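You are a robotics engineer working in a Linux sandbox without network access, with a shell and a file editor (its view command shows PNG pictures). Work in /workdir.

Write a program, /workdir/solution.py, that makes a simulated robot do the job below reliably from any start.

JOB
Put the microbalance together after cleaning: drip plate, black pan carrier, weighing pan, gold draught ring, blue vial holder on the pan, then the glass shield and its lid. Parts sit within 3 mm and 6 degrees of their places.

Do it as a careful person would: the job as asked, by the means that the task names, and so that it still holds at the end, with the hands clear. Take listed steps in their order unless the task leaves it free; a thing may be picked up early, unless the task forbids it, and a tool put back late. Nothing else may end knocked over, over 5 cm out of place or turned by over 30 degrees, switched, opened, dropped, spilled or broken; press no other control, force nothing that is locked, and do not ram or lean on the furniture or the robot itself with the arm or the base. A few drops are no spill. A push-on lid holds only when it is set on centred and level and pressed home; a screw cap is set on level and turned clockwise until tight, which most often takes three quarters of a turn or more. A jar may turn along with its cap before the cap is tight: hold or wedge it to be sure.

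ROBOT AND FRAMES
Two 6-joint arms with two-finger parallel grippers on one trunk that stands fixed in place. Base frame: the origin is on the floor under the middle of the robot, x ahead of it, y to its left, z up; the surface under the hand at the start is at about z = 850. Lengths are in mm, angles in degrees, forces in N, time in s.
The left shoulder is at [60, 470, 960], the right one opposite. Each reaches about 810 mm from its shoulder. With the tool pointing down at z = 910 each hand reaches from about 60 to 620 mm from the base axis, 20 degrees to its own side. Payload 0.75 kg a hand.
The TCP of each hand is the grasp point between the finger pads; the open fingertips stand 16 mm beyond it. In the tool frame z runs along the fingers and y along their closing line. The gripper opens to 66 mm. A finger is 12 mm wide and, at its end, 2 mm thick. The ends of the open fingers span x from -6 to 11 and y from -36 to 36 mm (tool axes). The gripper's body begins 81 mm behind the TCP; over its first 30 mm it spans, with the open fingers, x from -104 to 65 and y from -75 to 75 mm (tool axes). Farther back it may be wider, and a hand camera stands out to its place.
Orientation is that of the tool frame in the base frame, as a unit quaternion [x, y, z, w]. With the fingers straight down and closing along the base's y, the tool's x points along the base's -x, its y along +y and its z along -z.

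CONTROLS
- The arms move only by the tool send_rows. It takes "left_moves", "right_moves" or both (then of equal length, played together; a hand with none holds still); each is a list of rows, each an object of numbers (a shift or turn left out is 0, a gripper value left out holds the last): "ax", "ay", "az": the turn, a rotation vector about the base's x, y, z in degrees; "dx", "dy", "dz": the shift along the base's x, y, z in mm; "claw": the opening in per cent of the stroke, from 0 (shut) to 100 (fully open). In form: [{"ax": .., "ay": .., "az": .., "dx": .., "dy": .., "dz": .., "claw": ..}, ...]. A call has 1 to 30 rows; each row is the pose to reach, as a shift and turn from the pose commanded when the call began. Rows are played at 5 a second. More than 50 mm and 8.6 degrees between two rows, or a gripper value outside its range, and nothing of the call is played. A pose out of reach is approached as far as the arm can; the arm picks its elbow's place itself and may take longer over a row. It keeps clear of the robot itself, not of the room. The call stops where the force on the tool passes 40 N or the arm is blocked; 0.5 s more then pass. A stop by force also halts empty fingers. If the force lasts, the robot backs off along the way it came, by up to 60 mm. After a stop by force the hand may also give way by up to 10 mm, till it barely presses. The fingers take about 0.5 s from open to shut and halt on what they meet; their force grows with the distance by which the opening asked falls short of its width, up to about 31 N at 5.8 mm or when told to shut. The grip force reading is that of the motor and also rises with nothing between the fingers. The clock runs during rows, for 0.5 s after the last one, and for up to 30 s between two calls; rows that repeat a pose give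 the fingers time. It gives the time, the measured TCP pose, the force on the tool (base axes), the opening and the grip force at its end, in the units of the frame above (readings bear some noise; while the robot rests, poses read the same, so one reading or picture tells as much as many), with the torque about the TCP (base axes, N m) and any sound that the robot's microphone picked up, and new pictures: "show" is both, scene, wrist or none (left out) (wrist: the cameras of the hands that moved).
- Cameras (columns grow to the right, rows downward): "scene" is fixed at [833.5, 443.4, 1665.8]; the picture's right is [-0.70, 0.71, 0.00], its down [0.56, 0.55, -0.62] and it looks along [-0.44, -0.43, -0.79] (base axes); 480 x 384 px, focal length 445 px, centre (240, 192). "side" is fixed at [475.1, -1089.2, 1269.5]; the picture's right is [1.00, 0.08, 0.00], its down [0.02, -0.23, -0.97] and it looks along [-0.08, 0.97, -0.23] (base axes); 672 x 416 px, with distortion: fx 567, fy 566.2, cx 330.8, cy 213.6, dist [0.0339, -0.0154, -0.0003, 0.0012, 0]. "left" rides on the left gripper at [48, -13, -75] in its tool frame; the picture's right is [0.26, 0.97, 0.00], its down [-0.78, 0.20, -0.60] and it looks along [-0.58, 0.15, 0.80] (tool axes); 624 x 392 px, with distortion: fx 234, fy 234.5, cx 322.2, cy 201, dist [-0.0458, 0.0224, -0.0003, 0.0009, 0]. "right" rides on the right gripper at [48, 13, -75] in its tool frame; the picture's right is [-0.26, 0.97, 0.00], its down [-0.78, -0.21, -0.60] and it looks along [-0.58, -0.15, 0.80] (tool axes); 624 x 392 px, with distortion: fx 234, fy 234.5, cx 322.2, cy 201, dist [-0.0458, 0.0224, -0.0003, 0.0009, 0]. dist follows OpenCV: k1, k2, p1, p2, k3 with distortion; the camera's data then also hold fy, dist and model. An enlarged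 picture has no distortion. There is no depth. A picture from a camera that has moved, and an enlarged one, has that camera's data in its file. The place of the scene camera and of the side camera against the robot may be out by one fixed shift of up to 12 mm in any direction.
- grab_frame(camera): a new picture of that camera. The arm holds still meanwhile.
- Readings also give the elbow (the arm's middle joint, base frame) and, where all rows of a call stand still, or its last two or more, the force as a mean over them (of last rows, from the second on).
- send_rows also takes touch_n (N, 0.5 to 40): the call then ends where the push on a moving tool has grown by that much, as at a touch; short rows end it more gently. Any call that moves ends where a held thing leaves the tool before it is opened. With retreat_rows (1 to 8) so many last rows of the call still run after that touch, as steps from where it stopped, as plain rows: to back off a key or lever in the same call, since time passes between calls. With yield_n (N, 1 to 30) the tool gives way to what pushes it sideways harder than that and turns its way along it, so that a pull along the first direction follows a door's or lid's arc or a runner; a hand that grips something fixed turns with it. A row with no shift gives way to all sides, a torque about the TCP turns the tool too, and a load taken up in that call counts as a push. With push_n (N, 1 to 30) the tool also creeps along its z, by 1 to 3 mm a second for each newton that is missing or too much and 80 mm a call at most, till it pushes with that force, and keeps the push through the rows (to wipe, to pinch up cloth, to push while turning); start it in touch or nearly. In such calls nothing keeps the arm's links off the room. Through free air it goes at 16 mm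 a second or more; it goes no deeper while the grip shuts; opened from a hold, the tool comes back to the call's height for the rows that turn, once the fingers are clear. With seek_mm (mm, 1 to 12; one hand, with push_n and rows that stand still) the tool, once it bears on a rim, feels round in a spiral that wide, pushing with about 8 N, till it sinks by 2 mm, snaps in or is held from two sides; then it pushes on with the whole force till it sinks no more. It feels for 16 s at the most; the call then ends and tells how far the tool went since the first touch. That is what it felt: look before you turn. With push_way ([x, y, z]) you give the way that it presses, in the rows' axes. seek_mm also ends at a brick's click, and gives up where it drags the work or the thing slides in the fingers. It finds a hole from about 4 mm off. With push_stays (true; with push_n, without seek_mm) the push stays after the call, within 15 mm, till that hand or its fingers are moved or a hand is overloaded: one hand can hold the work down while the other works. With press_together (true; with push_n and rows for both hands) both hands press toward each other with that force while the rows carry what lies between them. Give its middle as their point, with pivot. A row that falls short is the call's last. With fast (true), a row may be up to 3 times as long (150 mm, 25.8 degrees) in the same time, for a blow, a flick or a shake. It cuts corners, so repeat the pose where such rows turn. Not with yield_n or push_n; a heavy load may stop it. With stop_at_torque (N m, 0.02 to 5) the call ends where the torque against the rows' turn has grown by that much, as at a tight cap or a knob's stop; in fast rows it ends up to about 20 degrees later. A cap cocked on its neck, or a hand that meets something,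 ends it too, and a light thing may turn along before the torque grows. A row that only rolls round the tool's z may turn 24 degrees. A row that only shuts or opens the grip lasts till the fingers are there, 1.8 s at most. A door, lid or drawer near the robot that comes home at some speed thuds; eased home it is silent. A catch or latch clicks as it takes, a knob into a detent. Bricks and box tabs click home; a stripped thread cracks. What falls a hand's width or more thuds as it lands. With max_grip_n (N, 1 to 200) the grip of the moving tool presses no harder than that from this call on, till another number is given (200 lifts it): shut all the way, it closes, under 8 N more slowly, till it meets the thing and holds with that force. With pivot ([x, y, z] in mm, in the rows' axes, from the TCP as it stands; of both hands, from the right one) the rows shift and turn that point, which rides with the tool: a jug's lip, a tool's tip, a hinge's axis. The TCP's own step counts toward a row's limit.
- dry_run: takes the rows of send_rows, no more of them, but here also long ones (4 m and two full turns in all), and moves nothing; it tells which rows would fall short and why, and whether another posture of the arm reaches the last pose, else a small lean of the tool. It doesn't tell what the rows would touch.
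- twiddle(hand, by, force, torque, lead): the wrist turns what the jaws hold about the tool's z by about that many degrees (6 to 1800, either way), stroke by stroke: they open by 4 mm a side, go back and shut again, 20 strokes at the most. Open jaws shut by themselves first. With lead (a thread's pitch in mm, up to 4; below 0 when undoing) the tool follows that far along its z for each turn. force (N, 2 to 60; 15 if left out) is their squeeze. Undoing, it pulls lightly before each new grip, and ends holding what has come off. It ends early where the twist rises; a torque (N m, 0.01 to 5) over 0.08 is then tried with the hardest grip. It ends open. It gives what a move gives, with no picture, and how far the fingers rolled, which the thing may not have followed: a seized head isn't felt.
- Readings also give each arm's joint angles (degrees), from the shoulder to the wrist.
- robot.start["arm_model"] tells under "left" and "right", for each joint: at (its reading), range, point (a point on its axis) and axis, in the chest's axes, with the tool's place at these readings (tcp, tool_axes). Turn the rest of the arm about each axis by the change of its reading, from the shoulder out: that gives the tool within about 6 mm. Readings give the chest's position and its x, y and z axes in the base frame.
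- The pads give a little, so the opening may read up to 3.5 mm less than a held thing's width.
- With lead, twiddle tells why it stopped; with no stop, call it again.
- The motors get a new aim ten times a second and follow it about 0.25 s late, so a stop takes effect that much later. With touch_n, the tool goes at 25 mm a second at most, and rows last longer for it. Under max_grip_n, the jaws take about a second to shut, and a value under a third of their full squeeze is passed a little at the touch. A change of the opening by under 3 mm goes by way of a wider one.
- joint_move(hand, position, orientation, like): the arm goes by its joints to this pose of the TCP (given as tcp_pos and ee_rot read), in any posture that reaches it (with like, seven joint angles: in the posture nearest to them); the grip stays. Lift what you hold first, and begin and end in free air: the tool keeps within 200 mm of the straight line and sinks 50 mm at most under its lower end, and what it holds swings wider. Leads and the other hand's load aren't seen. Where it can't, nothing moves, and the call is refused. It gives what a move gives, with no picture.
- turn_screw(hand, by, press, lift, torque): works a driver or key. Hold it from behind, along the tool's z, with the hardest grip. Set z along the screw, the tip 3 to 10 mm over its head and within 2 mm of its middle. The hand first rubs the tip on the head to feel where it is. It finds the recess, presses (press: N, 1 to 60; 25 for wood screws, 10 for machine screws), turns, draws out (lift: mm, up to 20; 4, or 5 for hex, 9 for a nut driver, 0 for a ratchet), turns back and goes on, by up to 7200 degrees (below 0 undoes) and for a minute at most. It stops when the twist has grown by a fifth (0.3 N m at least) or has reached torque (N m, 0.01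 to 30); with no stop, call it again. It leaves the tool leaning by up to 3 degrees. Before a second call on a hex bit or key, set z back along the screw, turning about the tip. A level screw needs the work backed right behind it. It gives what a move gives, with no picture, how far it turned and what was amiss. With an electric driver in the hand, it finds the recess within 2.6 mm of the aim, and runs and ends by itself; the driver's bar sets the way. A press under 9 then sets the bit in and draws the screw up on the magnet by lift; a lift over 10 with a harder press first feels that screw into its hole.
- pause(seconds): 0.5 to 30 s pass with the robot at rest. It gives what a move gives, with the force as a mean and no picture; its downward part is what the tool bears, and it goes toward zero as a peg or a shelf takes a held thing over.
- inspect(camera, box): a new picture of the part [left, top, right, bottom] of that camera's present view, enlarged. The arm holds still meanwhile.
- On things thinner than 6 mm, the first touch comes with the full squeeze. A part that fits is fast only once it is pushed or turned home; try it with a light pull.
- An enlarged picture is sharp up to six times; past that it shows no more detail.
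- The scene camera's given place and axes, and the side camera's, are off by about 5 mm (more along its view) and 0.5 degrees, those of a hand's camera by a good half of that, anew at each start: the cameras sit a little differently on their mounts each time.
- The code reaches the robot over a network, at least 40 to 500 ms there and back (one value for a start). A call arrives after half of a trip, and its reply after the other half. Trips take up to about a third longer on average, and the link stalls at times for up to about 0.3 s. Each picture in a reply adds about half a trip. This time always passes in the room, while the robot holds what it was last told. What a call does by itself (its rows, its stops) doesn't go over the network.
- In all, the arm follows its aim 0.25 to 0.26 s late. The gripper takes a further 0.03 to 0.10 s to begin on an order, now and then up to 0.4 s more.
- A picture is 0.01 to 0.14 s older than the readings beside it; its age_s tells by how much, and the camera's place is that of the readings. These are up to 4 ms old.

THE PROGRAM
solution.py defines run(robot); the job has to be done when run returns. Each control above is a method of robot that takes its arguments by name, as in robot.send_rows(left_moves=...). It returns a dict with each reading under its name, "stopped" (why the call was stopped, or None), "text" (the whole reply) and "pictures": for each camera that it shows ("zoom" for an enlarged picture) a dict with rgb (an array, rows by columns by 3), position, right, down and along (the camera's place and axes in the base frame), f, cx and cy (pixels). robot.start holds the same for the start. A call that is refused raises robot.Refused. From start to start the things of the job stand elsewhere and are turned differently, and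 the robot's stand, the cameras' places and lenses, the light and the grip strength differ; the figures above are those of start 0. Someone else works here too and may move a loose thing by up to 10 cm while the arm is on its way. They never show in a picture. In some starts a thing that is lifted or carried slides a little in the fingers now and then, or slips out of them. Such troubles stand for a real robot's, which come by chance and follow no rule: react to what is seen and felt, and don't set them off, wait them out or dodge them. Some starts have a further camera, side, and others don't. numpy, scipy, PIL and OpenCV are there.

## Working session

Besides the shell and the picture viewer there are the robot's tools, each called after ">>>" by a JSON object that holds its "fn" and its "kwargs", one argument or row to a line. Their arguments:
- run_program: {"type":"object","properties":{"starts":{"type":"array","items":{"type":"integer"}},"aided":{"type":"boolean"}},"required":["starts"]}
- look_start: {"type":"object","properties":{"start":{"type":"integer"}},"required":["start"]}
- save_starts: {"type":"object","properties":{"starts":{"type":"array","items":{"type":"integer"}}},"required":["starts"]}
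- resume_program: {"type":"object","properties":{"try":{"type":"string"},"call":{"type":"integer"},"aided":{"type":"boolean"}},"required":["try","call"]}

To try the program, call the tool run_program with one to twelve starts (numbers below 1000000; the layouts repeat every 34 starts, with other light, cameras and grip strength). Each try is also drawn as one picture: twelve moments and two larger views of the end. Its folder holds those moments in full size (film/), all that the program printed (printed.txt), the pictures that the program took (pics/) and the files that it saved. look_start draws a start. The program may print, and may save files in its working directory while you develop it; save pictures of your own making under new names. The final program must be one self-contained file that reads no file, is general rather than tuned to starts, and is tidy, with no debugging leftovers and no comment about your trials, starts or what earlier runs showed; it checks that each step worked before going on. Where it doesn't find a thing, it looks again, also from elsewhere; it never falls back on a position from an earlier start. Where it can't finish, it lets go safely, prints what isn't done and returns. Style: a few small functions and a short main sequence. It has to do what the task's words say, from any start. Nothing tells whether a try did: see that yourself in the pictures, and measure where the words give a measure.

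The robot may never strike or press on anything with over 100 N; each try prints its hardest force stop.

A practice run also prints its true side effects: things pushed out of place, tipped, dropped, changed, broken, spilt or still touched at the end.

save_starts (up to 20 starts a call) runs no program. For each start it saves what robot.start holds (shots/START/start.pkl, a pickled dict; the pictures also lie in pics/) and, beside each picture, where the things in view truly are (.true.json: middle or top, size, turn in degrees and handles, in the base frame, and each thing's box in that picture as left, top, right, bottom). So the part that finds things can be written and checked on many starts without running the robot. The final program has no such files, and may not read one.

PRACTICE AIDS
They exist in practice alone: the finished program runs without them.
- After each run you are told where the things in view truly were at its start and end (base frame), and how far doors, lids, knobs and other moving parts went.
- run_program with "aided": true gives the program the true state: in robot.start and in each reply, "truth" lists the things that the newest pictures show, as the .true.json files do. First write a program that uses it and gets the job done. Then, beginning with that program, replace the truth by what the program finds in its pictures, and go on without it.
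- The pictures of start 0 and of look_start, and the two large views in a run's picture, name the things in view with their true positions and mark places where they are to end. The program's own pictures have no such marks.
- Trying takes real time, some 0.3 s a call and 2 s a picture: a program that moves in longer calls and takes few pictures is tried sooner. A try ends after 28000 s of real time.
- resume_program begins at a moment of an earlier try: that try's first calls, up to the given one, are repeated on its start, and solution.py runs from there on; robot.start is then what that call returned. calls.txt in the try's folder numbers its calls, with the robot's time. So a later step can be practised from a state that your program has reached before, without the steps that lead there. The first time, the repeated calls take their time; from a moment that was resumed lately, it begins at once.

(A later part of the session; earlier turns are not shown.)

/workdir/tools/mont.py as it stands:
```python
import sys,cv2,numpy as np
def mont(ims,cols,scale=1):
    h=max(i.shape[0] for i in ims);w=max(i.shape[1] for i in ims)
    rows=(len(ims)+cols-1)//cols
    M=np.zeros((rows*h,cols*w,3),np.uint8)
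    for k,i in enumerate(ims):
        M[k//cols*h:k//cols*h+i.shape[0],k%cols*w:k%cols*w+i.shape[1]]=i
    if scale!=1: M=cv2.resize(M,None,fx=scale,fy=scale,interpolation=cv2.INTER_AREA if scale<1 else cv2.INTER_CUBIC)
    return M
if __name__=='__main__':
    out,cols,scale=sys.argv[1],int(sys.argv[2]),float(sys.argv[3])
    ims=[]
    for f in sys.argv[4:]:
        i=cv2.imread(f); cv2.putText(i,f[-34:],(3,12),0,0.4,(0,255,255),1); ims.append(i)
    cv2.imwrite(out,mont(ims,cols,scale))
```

View /workdir/view/a.png

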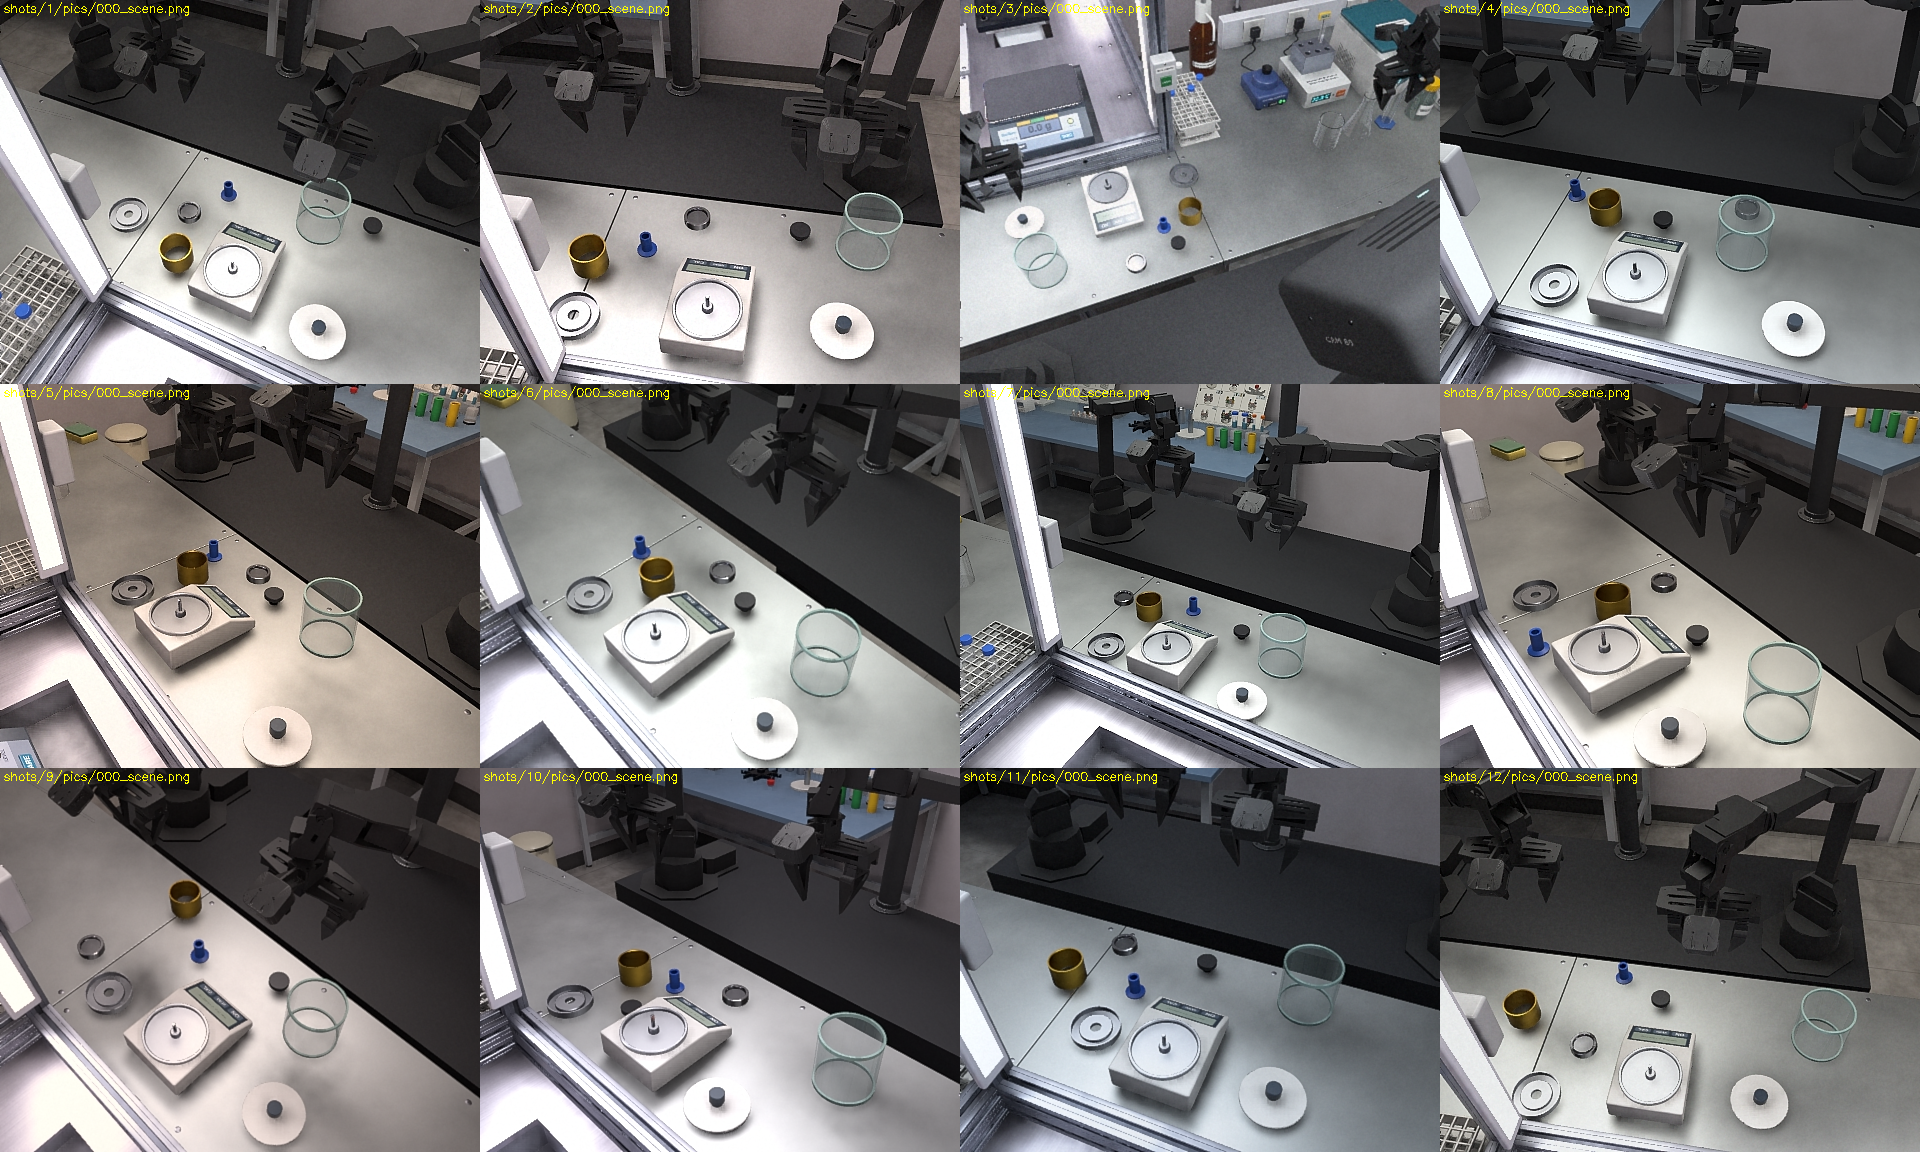

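View /workdir/view/b.png

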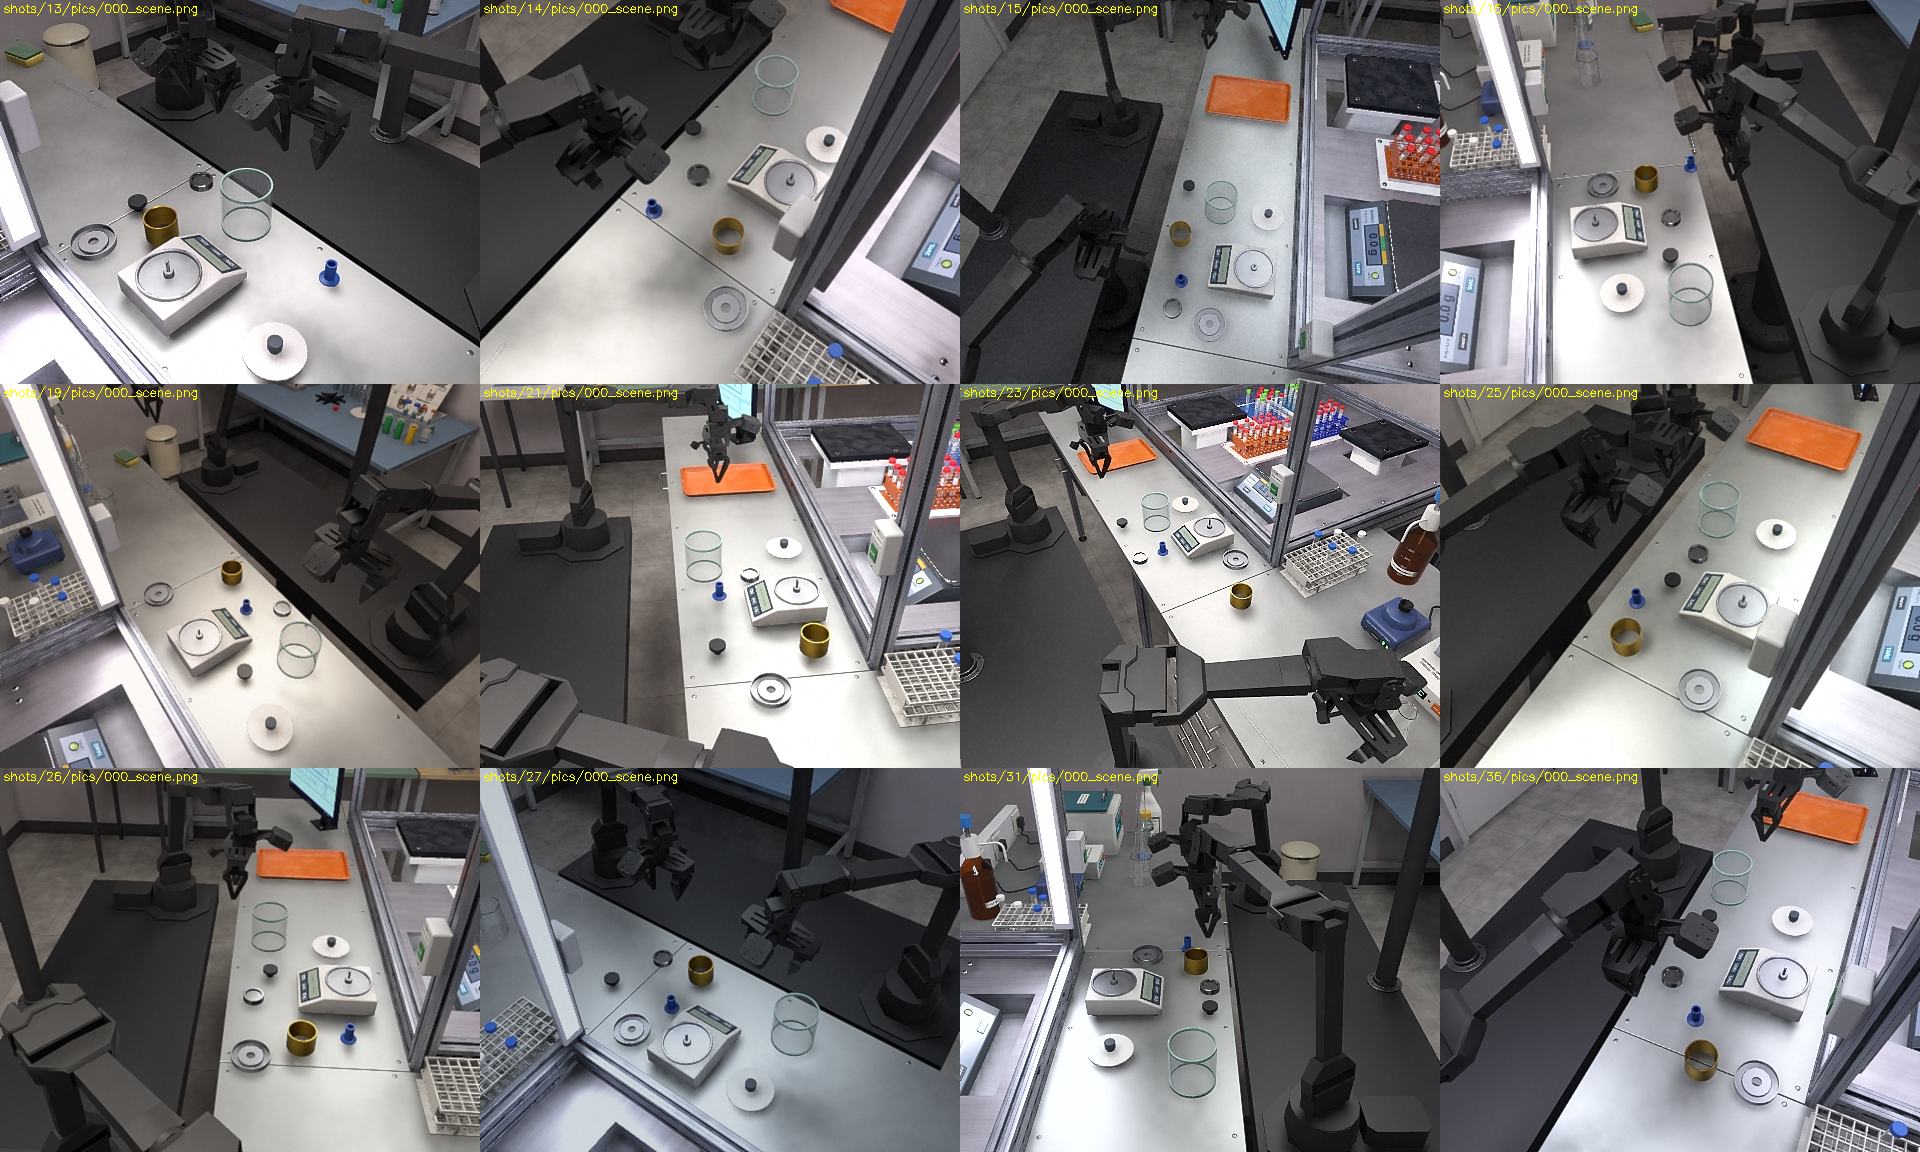

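```bash
cd /workdir; cat > solution.py <<'E'
import numpy as np, pickle, json
def proj(p,X):
    d=np.asarray(X,float)-p['position']; z=d@p['along']
    return np.array([p['cx']+p['f']*(d@p['right'])/z, p['cy']+p['f']*(d@p['down'])/z]), z
def run(robot):
    s=robot.start
    print(s['truth'])
    T={t['name']:t for t in s['truth']} if isinstance(s['truth'],list) else s['truth']
    out={}
    for cam in ['scene','side']:
        p=s['pictures'][cam]
        for n in ['microbalance','drip plate','pan carrier','weighing pan','draught ring','vial holder','glass shield','shield lid']:
            t=T[n]
            c,z=proj(p,t['centre']); h=max(t['size'])*0.7*p['f']/z
            h=max(h,25)
            r=robot.inspect(camera=cam,box=[int(c[0]-h*1.25),int(c[1]-h),int(c[0]+h*1.25),int(c[1]+h)])
            z=r['pictures']['zoom']
            print(cam,n,r.get('time_s'),{k:(v if k!='rgb' else v.shape) for k,v in z.items()})
            out[cam,n]=z
    print(r['text'])
    pickle.dump(out,open('zooms.pkl','wb'))
E
```

```text
(no output)
```

>>> {"fn": "run_program", "kwargs": {
  "starts": [5],
  "aided": true
}}

```text
start 5: the program crashed; ended at 1 s after 8 calls; force stops 0; side effects: none; picture: runs/003_start5/film.png
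truly, at the start (base frame, mm): drip plate middle [496.0, -26.0, 857.0], turned -73.0 degrees; pan carrier middle [292.0, 163.0, 862.0], turned 46.0 degrees; weighing pan middle [266.0, 82.0, 857.0], turned 107.0 degrees; draught ring middle [375.0, 4.0, 873.0], turned 94.0 degrees; vial holder middle [300.0, -30.0, 870.0], turned 79.0 degrees; glass shield middle [280.0, 296.0, 900.0], turned -165.0 degrees; shield lid middle [484.0, 402.0, 866.0], turned -39.0 degrees; cell light button middle [558.0, -60.0, 1140.0], slid to -0.0 (shut 0.0, open 2.0); microbalance middle [455.0, 140.0, 893.0], turned -90.0 degrees
truly, at the end (base frame, mm): drip plate middle [496.0, -26.0, 857.0], turned -73.0 degrees; pan carrier middle [292.0, 163.0, 862.0], turned 46.0 degrees; weighing pan middle [266.0, 82.0, 857.0], turned 107.0 degrees; draught ring middle [375.0, 4.0, 873.0], turned 94.0 degrees; vial holder middle [300.0, -30.0, 870.0], turned 79.0 degrees; glass shield middle [280.0, 296.0, 900.0], turned -165.0 degrees; shield lid middle [484.0, 402.0, 866.0], turned -39.0 degrees; cell light button middle [558.0, -60.0, 1140.0], slid to -0.0 (shut 0.0, open 2.0); microbalance middle [455.0, 140.0, 893.0], turned -90.0 degrees
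truly, parts that move: cell light button slides from 0 (shut) to 2 (open) mm: -0 at the start, -0 to -0 on the way, -0 at the end
ay([-0.8014,  0.5982,  0.    ]), 'down': array([ 0.3639,  0.4876, -0.7936]), 'along': array([-0.4747, -0.636 , -0.6084]), 'f': 1359.1, 'cx': 365.3, 'cy': 98.0, 'age_s': 0.031, 'rgb': (384, 480, 3)}
scene drip plate None {'position': array([ 783.9,  713.1, 1473.8]), 'right': array([-0.8014,  0.5982,  0.    ]), 'down': array([ 0.3639,  0.4876, -0.7936]), 'along': array([-0.4747, -0.636 , -0.6084]), 'f': 3193.8, 'cx': 931.2, 'cy': 115.2, 'age_s': 0.044, 'rgb': (384, 480, 3)}
scene pan carrier None {'position': array([ 783.9,  713.1, 1473.8]), 'right': array([-0.8014,  0.5982,  0.    ]), 'down': array([ 0.3639,  0.4876, -0.7936]), 'along': array([-0.4747, -0.636 , -0.6084]), 'f': 3802.2, 'cx': -15.2, 'cy': 47.2, 'age_s': 0.035, 'rgb': (384, 480, 3)}
scene weighing pan None {'position': array([ 783.9,  713.1, 1473.8]), 'right': array([-0.8014,  0.5982,  0.    ]), 'down': array([ 0.3639,  0.4876, -0.7936]), 'along': array([-0.4747, -0.636 , -0.6084]), 'f': 3832.6, 'cx': 101.8, 'cy': 222.7, 'age_s': 0.048, 'rgb': (384, 480, 3)}
scene draught ring None {'position': array([ 783.9,  713.1, 1473.8]), 'right': array([-0.8014,  0.5982,  0.    ]), 'down': array([ 0.3639,  0.4876, -0.7936]), 'along': array([-0.4747, -0.636 , -0.6084]), 'f': 3832.6, 'cx': 608.6, 'cy': 261.1, 'age_s': 0.039, 'rgb': (384, 480, 3)}
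scene vial holder None {'position': array([ 783.9,  713.1, 1473.8]), 'right': array([-0.8014,  0.5982,  0.    ]), 'down': array([ 0.3639,  0.4876, -0.7936]), 'along': array([-0.4747, -0.636 , -0.6084]), 'f': 3832.6, 'cx': 447.4, 'cy': 407.0, 'age_s': 0.029, 'rgb': (384, 480, 3)}
scene glass shield None {'position': array([ 783.9,  713.1, 1473.8]), 'right': array([-0.8014,  0.5982,  0.    ]), 'down': array([ 0.3639,  0.4876, -0.7936]), 'along': array([-0.4747, -0.636 , -0.6084]), 'f': 2336.9, 'cx': -181.5, 'cy': 4.7, 'age_s': 0.042, 'rgb': (384, 480, 3)}
Traceback (most recent call last):
  File "solution.py", line 16, in run
    r=robot.inspect(camera=cam,box=[int(c[0]-h*1.25),int(c[1]-h),int(c[0]+h*1.25),int(c[1]+h)])
Refused: 396 is not a number from 0 to 384
```

```bash
cd /workdir; python3 - <<'E'
s=open('solution.py').read()
s=s.replace("box=[int(c[0]-h*1.25),int(c[1]-h),int(c[0]+h*1.25),int(c[1]+h)]","box=[max(0,int(c[0]-h*1.25)),max(0,int(c[1]-h)),min(p['rgb'].shape[1],int(c[0]+h*1.25)),min(p['rgb'].shape[0],int(c[1]+h))]")
s=s.replace("print(cam,n,r.get('time_s'),{k:(v if k!='rgb' else v.shape) for k,v in z.items()})","")
s=s.replace("print(s['truth'])","")
open('solution.py','w').write(s)
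E
ls -R runs | head -50; head -c 1500 runs/003_start5/printed.txt
```

```text
runs:
003_start5

runs/003_start5:
calls.txt
film
film.png
pics
printed.txt
solution.py

runs/003_start5/film:
00_0s.png
01_0s.png
02_0s.png
03_0s.png
04_0s.png
05_0s.png
06_1s.png
07_1s.png
08_1s.png
09_1s.png
10_1s.png
11_1s.png

runs/003_start5/pics:
000_left.json
000_left.png
000_right.json
000_right.png
000_scene.json
000_scene.png
000_side.json
000_side.png
001_zoom.json
001_zoom.png
002_zoom.json
002_zoom.png
003_zoom.json
003_zoom.png
004_zoom.json
004_zoom.png
005_zoom.json
005_zoom.png
006_zoom.json
006_zoom.png
007_zoom.json
007_zoom.png
[{'name': 'drip plate', 'centre': [496.0, -26.0, 857.0], 'size': [84.0, 84.0, 14.0], 'yaw': -73.0, 'tilt': 0, 'foot_top_z': [850.0, 864.0]}, {'name': 'pan carrier', 'centre': [292.0, 163.0, 862.0], 'size': [38.0, 38.0, 24.0], 'yaw': 46.0, 'tilt': 0, 'foot_top_z': [850.0, 874.0]}, {'name': 'weighing pan', 'centre': [266.0, 82.0, 857.0], 'size': [50.0, 50.0, 15.0], 'yaw': 107.0, 'tilt': 0, 'foot_top_z': [850.0, 865.0]}, {'name': 'draught ring', 'centre': [375.0, 4.0, 873.0], 'size': [63.0, 63.0, 46.0], 'yaw': 94.0, 'tilt': 0, 'foot_top_z': [850.0, 896.0]}, {'name': 'vial holder', 'centre': [300.0, -30.0, 870.0], 'size': [36.0, 36.0, 40.0], 'yaw': 79.0, 'tilt': 0, 'foot_top_z': [850.0, 890.0]}, {'name': 'glass shield', 'centre': [280.0, 296.0, 900.0], 'size': [96.0, 96.0, 100.0], 'yaw': -165.0, 'tilt': 0, 'foot_top_z': [850.0, 950.0]}, {'name': 'shield lid', 'centre': [484.0, 402.0, 866.0], 'size': [100.0, 100.0, 33.0], 'yaw': -39.0, 'tilt': 0, 'foot_top_z': [850.0, 883.0]}, {'name': 'cell light button', 'centre': [558.0, -60.0, 1140.0], 'handles': [[556.0, -60.0, 1140.0]], 'moves': 'slides', 'axis': [1.0, 0.0, 0.0], 'now': -0.0, 'shut_open': [0.0, 2.0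]}, {'name': 'microbalance', 'centre': [455.0, 140.0, 893.0], 'size': [128.0, 176.0, 86.0], 'yaw': -90.0, 'tilt': 0, 'foot_top_z': [850.0, 936.0]}]
scene microbalance None {'position': array([ 783.9,  713.1, 1473.8]), 'right': array([-0.8014,  0.5982,  0.    ]), 'down': array([ 0.3639,  0.4876, -0.7936]), 'along': array([-0.4747, -
```

>>> {"fn": "run_program", "kwargs": {
  "starts": [5],
  "aided": true
}}

```text
start 5: the program ran to its end; ended at 1 s after 16 calls; force stops 0; side effects: none; picture: runs/004_start5/film.png
truly, at the start (base frame, mm): drip plate middle [496.0, -26.0, 857.0], turned -73.0 degrees; pan carrier middle [292.0, 163.0, 862.0], turned 46.0 degrees; weighing pan middle [266.0, 82.0, 857.0], turned 107.0 degrees; draught ring middle [375.0, 4.0, 873.0], turned 94.0 degrees; vial holder middle [300.0, -30.0, 870.0], turned 79.0 degrees; glass shield middle [280.0, 296.0, 900.0], turned -165.0 degrees; shield lid middle [484.0, 402.0, 866.0], turned -39.0 degrees; cell light button middle [558.0, -60.0, 1140.0], slid to -0.0 (shut 0.0, open 2.0); microbalance middle [455.0, 140.0, 893.0], turned -90.0 degrees
truly, at the end (base frame, mm): drip plate middle [496.0, -26.0, 857.0], turned -73.0 degrees; pan carrier middle [292.0, 163.0, 862.0], turned 46.0 degrees; weighing pan middle [266.0, 82.0, 857.0], turned 107.0 degrees; draught ring middle [375.0, 4.0, 873.0], turned 94.0 degrees; vial holder middle [300.0, -30.0, 870.0], turned 79.0 degrees; glass shield middle [280.0, 296.0, 900.0], turned -165.0 degrees; shield lid middle [484.0, 402.0, 866.0], turned -39.0 degrees; cell light button middle [558.0, -60.0, 1140.0], slid to -0.0 (shut 0.0, open 2.0); microbalance middle [455.0, 140.0, 893.0], turned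 -90.0 degrees
truly, parts that move: cell light button slides from 0 (shut) to 2 (open) mm: -0 at the start, -0 to -0 on the way, -0 at the end
6.13 times; it has an f, cx and cy of its own
```

```bash
cd /workdir; python3 tools/mont.py view/a.png 4 1 runs/004_start5/pics/00[1-8]_zoom.png;  python3 tools/mont.py view/b.png 3 1 runs/004_start5/pics/009_zoom.png runs/004_start5/pics/01[0-6]_zoom.png; ls runs/004_start5; cat runs/004_start5/calls.txt
```

```text
calls.txt
film
film.png
pics
printed.txt
solution.py
zooms.pkl
1 0.1 s inspect
2 0.2 s inspect
3 0.2 s inspect
4 0.3 s inspect
5 0.4 s inspect
6 0.5 s inspect
7 0.6 s inspect
8 0.7 s inspect
9 0.8 s inspect
10 0.8 s inspect
11 0.9 s inspect
12 1.0 s inspect
13 1.1 s inspect
14 1.2 s inspect
15 1.3 s inspect
16 1.4 s inspect
```

View /workdir/view/a.png

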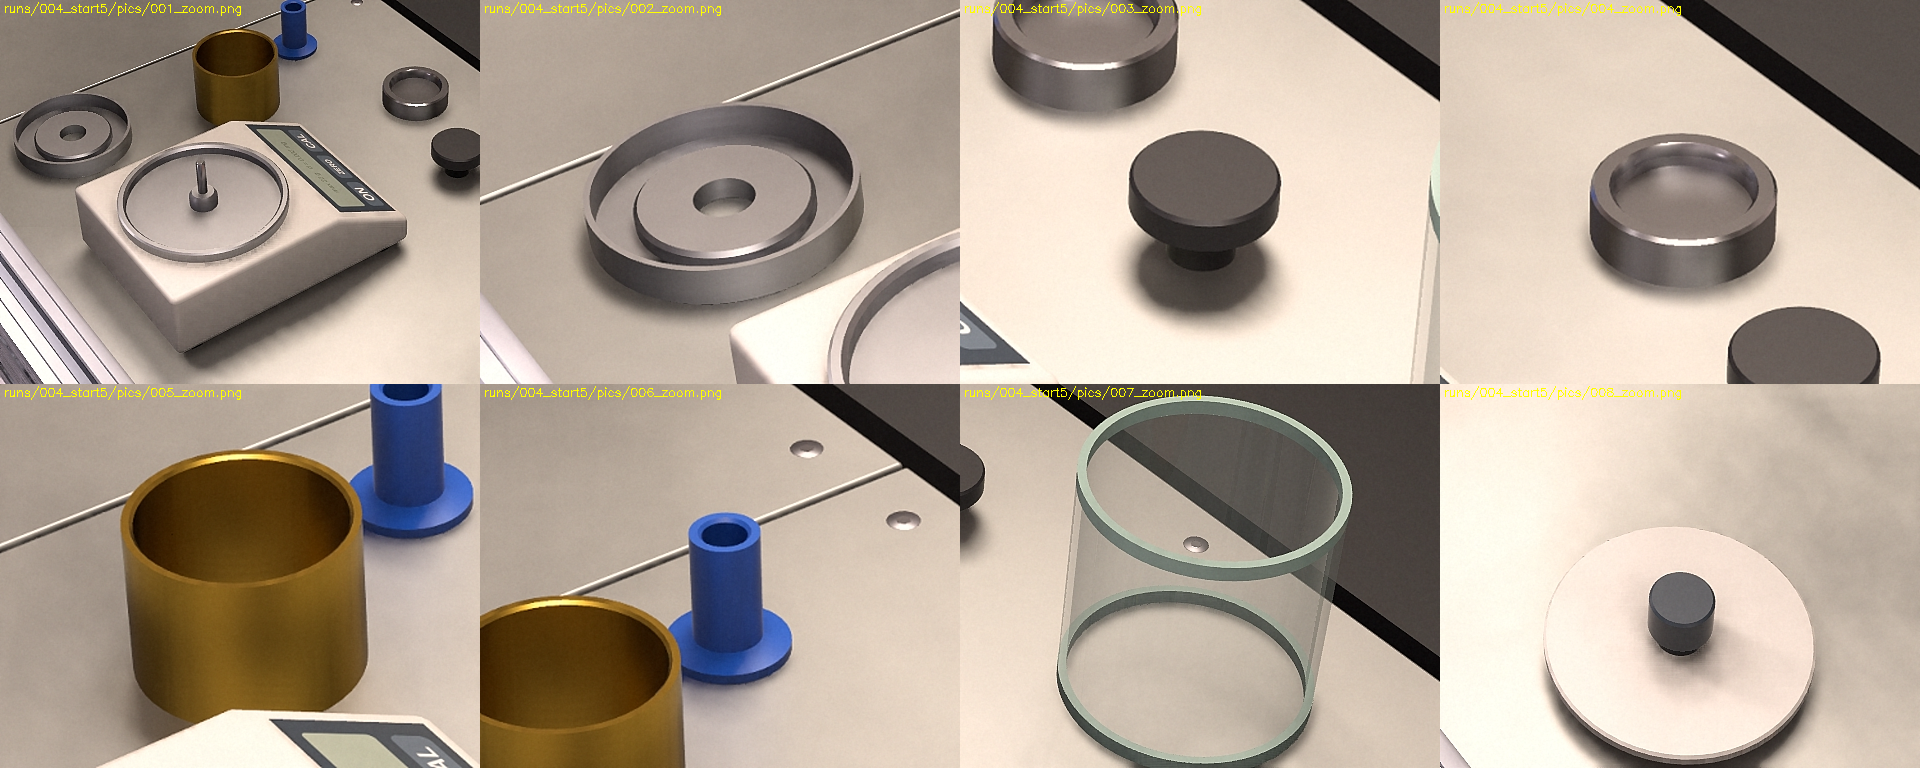

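View /workdir/view/b.png

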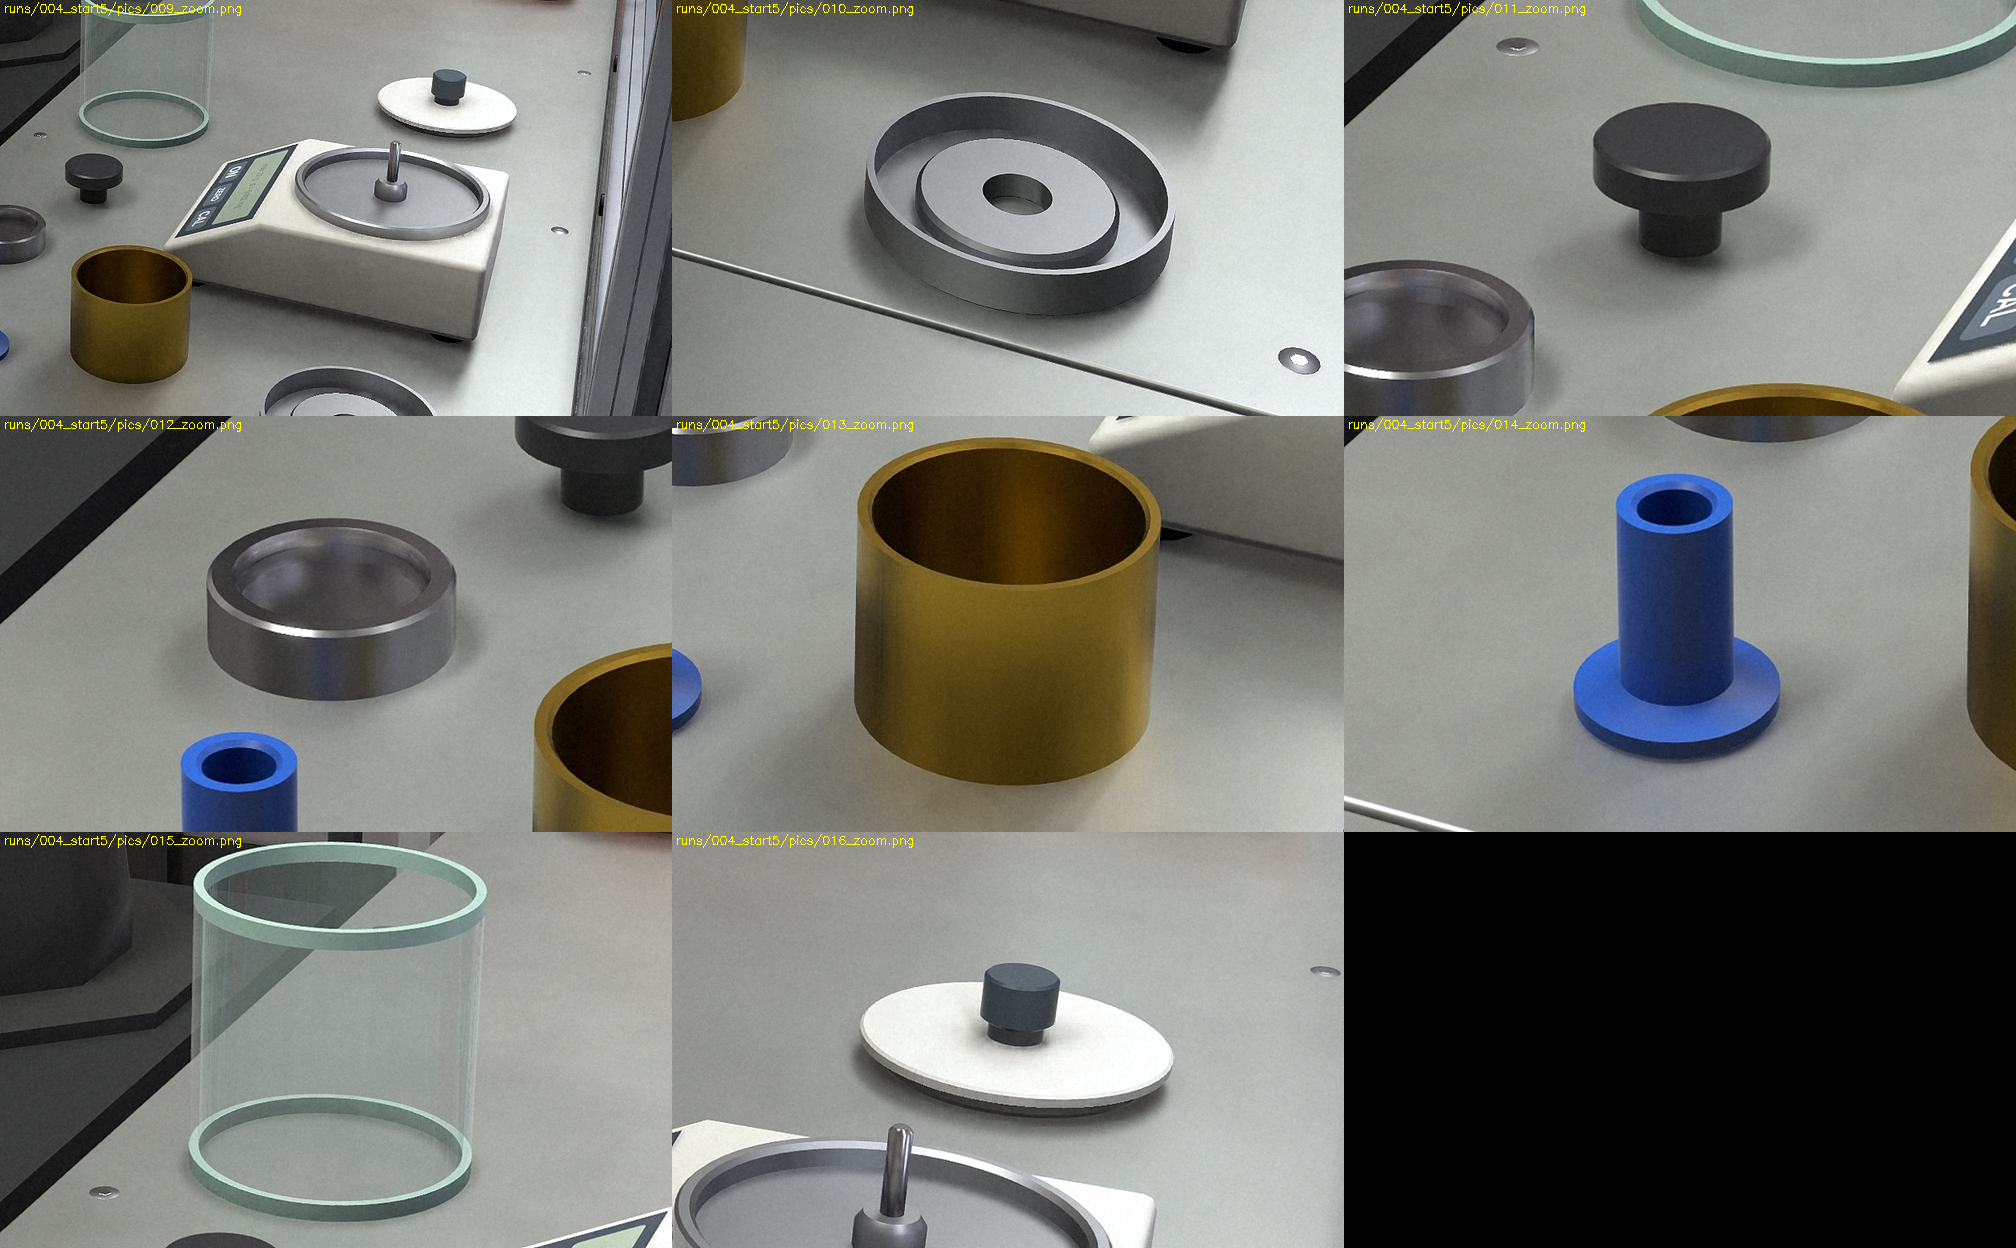

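View /workdir/runs/004_start5/film.png

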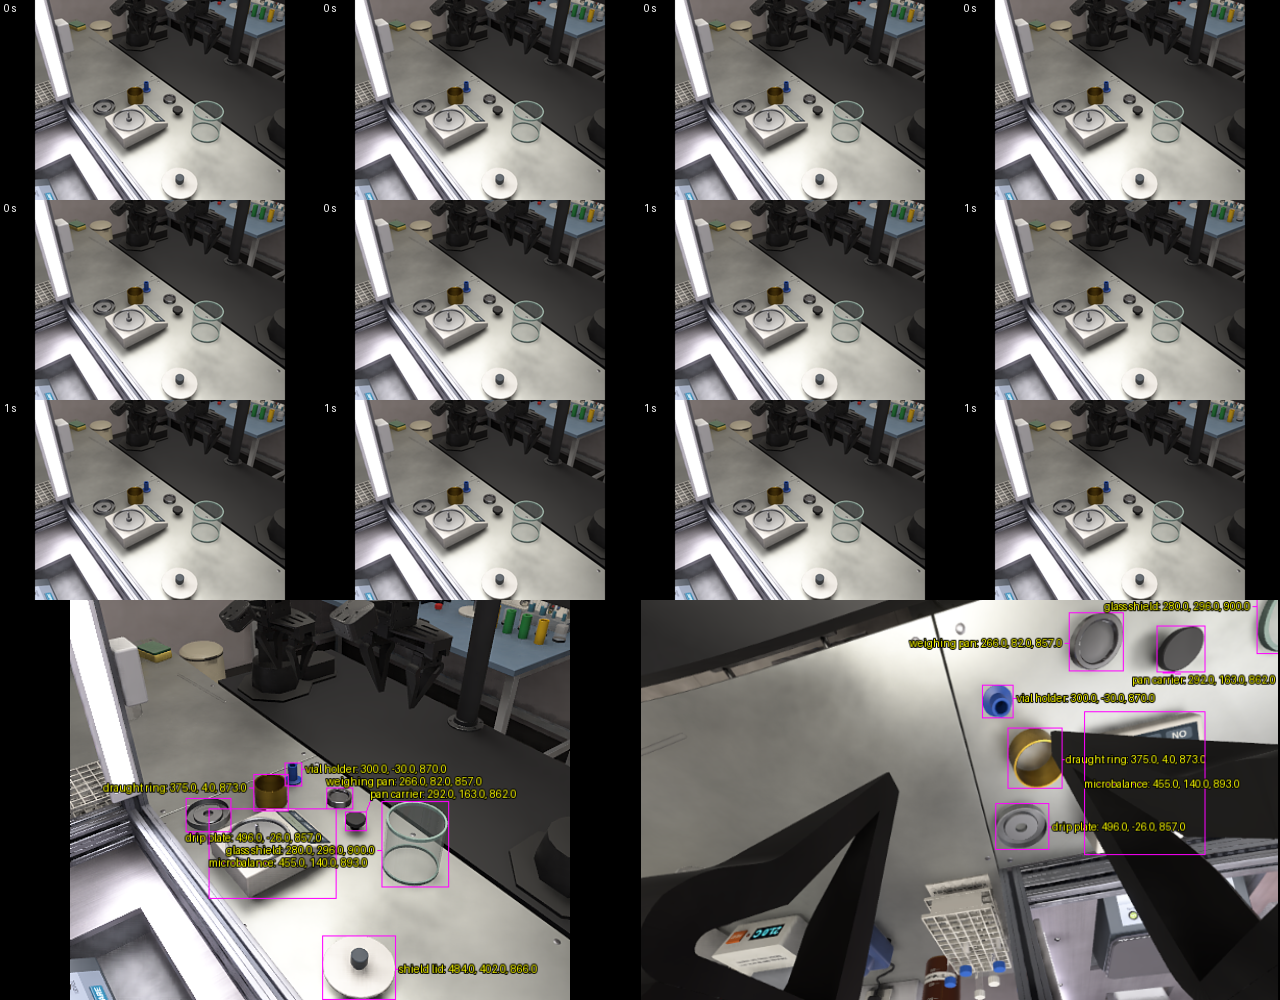

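```bash
cd /workdir; python3 - <<'E'
import json,glob
rel=set()
for s in range(40):
    T={}
    for f in glob.glob(f'shots/{s}/pics/*.true.json'):
        for t in json.load(open(f))['things']: T[t['name']]=t
    b=T['microbalance']['centre']
    for n in T:
        if n not in ['microbalance','drip plate','pan carrier','weighing pan','draught ring','vial holder','glass shield','shield lid']:
            rel.add((n,T[n]['centre'][0]-b[0],T[n]['centre'][1]-b[1],T[n]['centre'][2],str(T[n].get('size'))))
for r in sorted(rel): print(r)
E
mkdir -p dev; cat > dev/xlib.py <<'E'
import numpy as np, pickle, time
from scipy.spatial.transform import Rotation as Rot
LOG=[]
def proj(p,X):
    d=np.asarray(X,float)-p['position']; z=d@p['along']
    return np.array([p['cx']+p['f']*(d@p['right'])/z, p['cy']+p['f']*(d@p['down'])/z]), z
def toolR(az,tilt):
    return (Rot.from_euler('z',az,degrees=True)*Rot.from_euler('y',180-tilt,degrees=True))
class X:
    def __init__(s,robot):
        s.robot=robot; s.r=robot.start; s.T={t['name']:t for t in robot.start.get('truth',[])}
        LOG.append(('start',robot.start))
    def pose(s,h): return np.array(s.r[h+'_tcp_pos']),Rot.from_quat(s.r[h+'_ee_rot'])
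    def rows(s,h,rows,tag='',**k):
        s.r=s.robot.send_rows(**{h+'_moves':rows},**k); LOG.append(('rows',h,rows,k,s.r,tag))
        if s.r['stopped']: print('STOPPED',s.r['stopped'])
        return s.r
    def shift(s,h,d,rv=(0,0,0),claw=None,step=30,hold=0,tag='',**k):
        d=np.array(d,float); rv=np.array(rv,float)
        n=int(max(1,np.ceil(max(np.linalg.norm(d)/step,np.linalg.norm(rv)/6))))
        rows=[]
        for i in list(range(1,n+1))+[n]*hold:
            r=dict(zip(['dx','dy','dz','ax','ay','az'],map(float,np.r_[d,rv]*i/n)))
            if claw is not None: r['claw']=claw
            rows.append(r)
        return s.rows(h,rows,tag,**k)
    def err(s,h,P,R):
        p,r=s.pose(h); return np.array(P)-p,(R*r.inv()).as_rotvec(degrees=True)
    def goto(s,h,P,R,n=1,verbose=True,**k):
        for i in range(n):
            s.shift(h,*s.err(h,P,R),**k)
            e=s.err(h,P,R)
            if verbose: print(h,'err',e[0].round(1),e[1].round(2),'F',s.r[h+'_wrist_force'],'t',s.r['time_s'])
    def zoom(s,cam,Xw,half,tag=''):
        p=s.robot.start['pictures'][cam]; H,W=p['rgb'].shape[:2]
        c,z=proj(p,Xw); h=half*p['f']/z; w=h*W/H
        return s.box(cam,[max(0,int(c[0]-w)),max(0,int(c[1]-h)),min(W,int(c[0]+w)),min(H,int(c[1]+h))],tag)
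    def box(s,cam,box,tag=''):
        r=s.robot.inspect(camera=cam,box=box); LOG.append(('pic',cam,r['pictures']['zoom'],{k:v for k,v in s.r.items() if k!='pictures'},tag,r.get('truth'))); return r
    def frame(s,cam,tag=''):
        r=s.robot.grab_frame(camera=cam); LOG.append(('pic',cam,r['pictures'][cam],{k:v for k,v in s.r.items() if k!='pictures'},tag,r.get('truth'))); return r
    def save(s): pickle.dump(LOG,open('log.pkl','wb'))
E
cat > dev/e1.py <<'E'
def run(robot):
    x=X(robot); h='left'
    b=np.array(x.T['microbalance']['centre'])+[24,0,0]
    az=np.degrees(np.arctan2(b[1]-470,b[0]-60))
    R=toolR(az,30); P=np.array([b[0]-8,b[1]+6,990.])
    x.goto(h,P+[-30,20,70],R,n=1)
    print(x.r['text'])
    x.goto(h,P,R,n=6)
    x.frame(h,'p0'); x.box(h,[156,0,468,196],'p0'); x.zoom('side',P+[-40,30,60],150,'p0'); x.zoom('scene',P+[-40,30,60],150,'p0')
    for ax in range(3):
        for d in [1,1,1,1,1,1,-1,-1,-1,-1,-1,-1,-1,-1,-1,-1,-1,-1,6]:
            v=np.zeros(3); v[ax]=d
            p0,r0=x.pose(h); x.shift(h,v); p1,r1=x.pose(h)
            print(ax,d,(p1-p0).round(1),(r1*r0.inv()).as_rotvec(degrees=True).round(2),(p1-P).round(1),x.r[h+'_joint angles'],x.r[h+'_wrist_force'])
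    for c in [75,50,25,0]:
        x.shift(h,[0,0,0],claw=c); print(c,x.r[h+'_gripper_width'],x.r[h+'_grip_force'])
        x.frame(h,f'claw{c}')
    x.zoom('side',P,60,'shut'); x.zoom('scene',P,60,'shut')
    x.save()
E
cat dev/xlib.py dev/e1.py > solution.py
```

```text
('cell light button', 103.0, -200.0, 1140.0, 'None')
('empty tube', 260.0, -315.0, 912.0, '[17.0, 17.0, 118.0]')
('test-tube rack', 270.0, -305.0, 885.0, '[127.0, 250.0, 70.0]')
('top drawer', -36.0, -465.0, 736.0, 'None')
('tube cap', 260.0, -315.0, 967.0, '[22.0, 22.0, 12.0]')
('tube cap', 260.0, -253.0, 967.0, '[22.0, 22.0, 12.0]')
```

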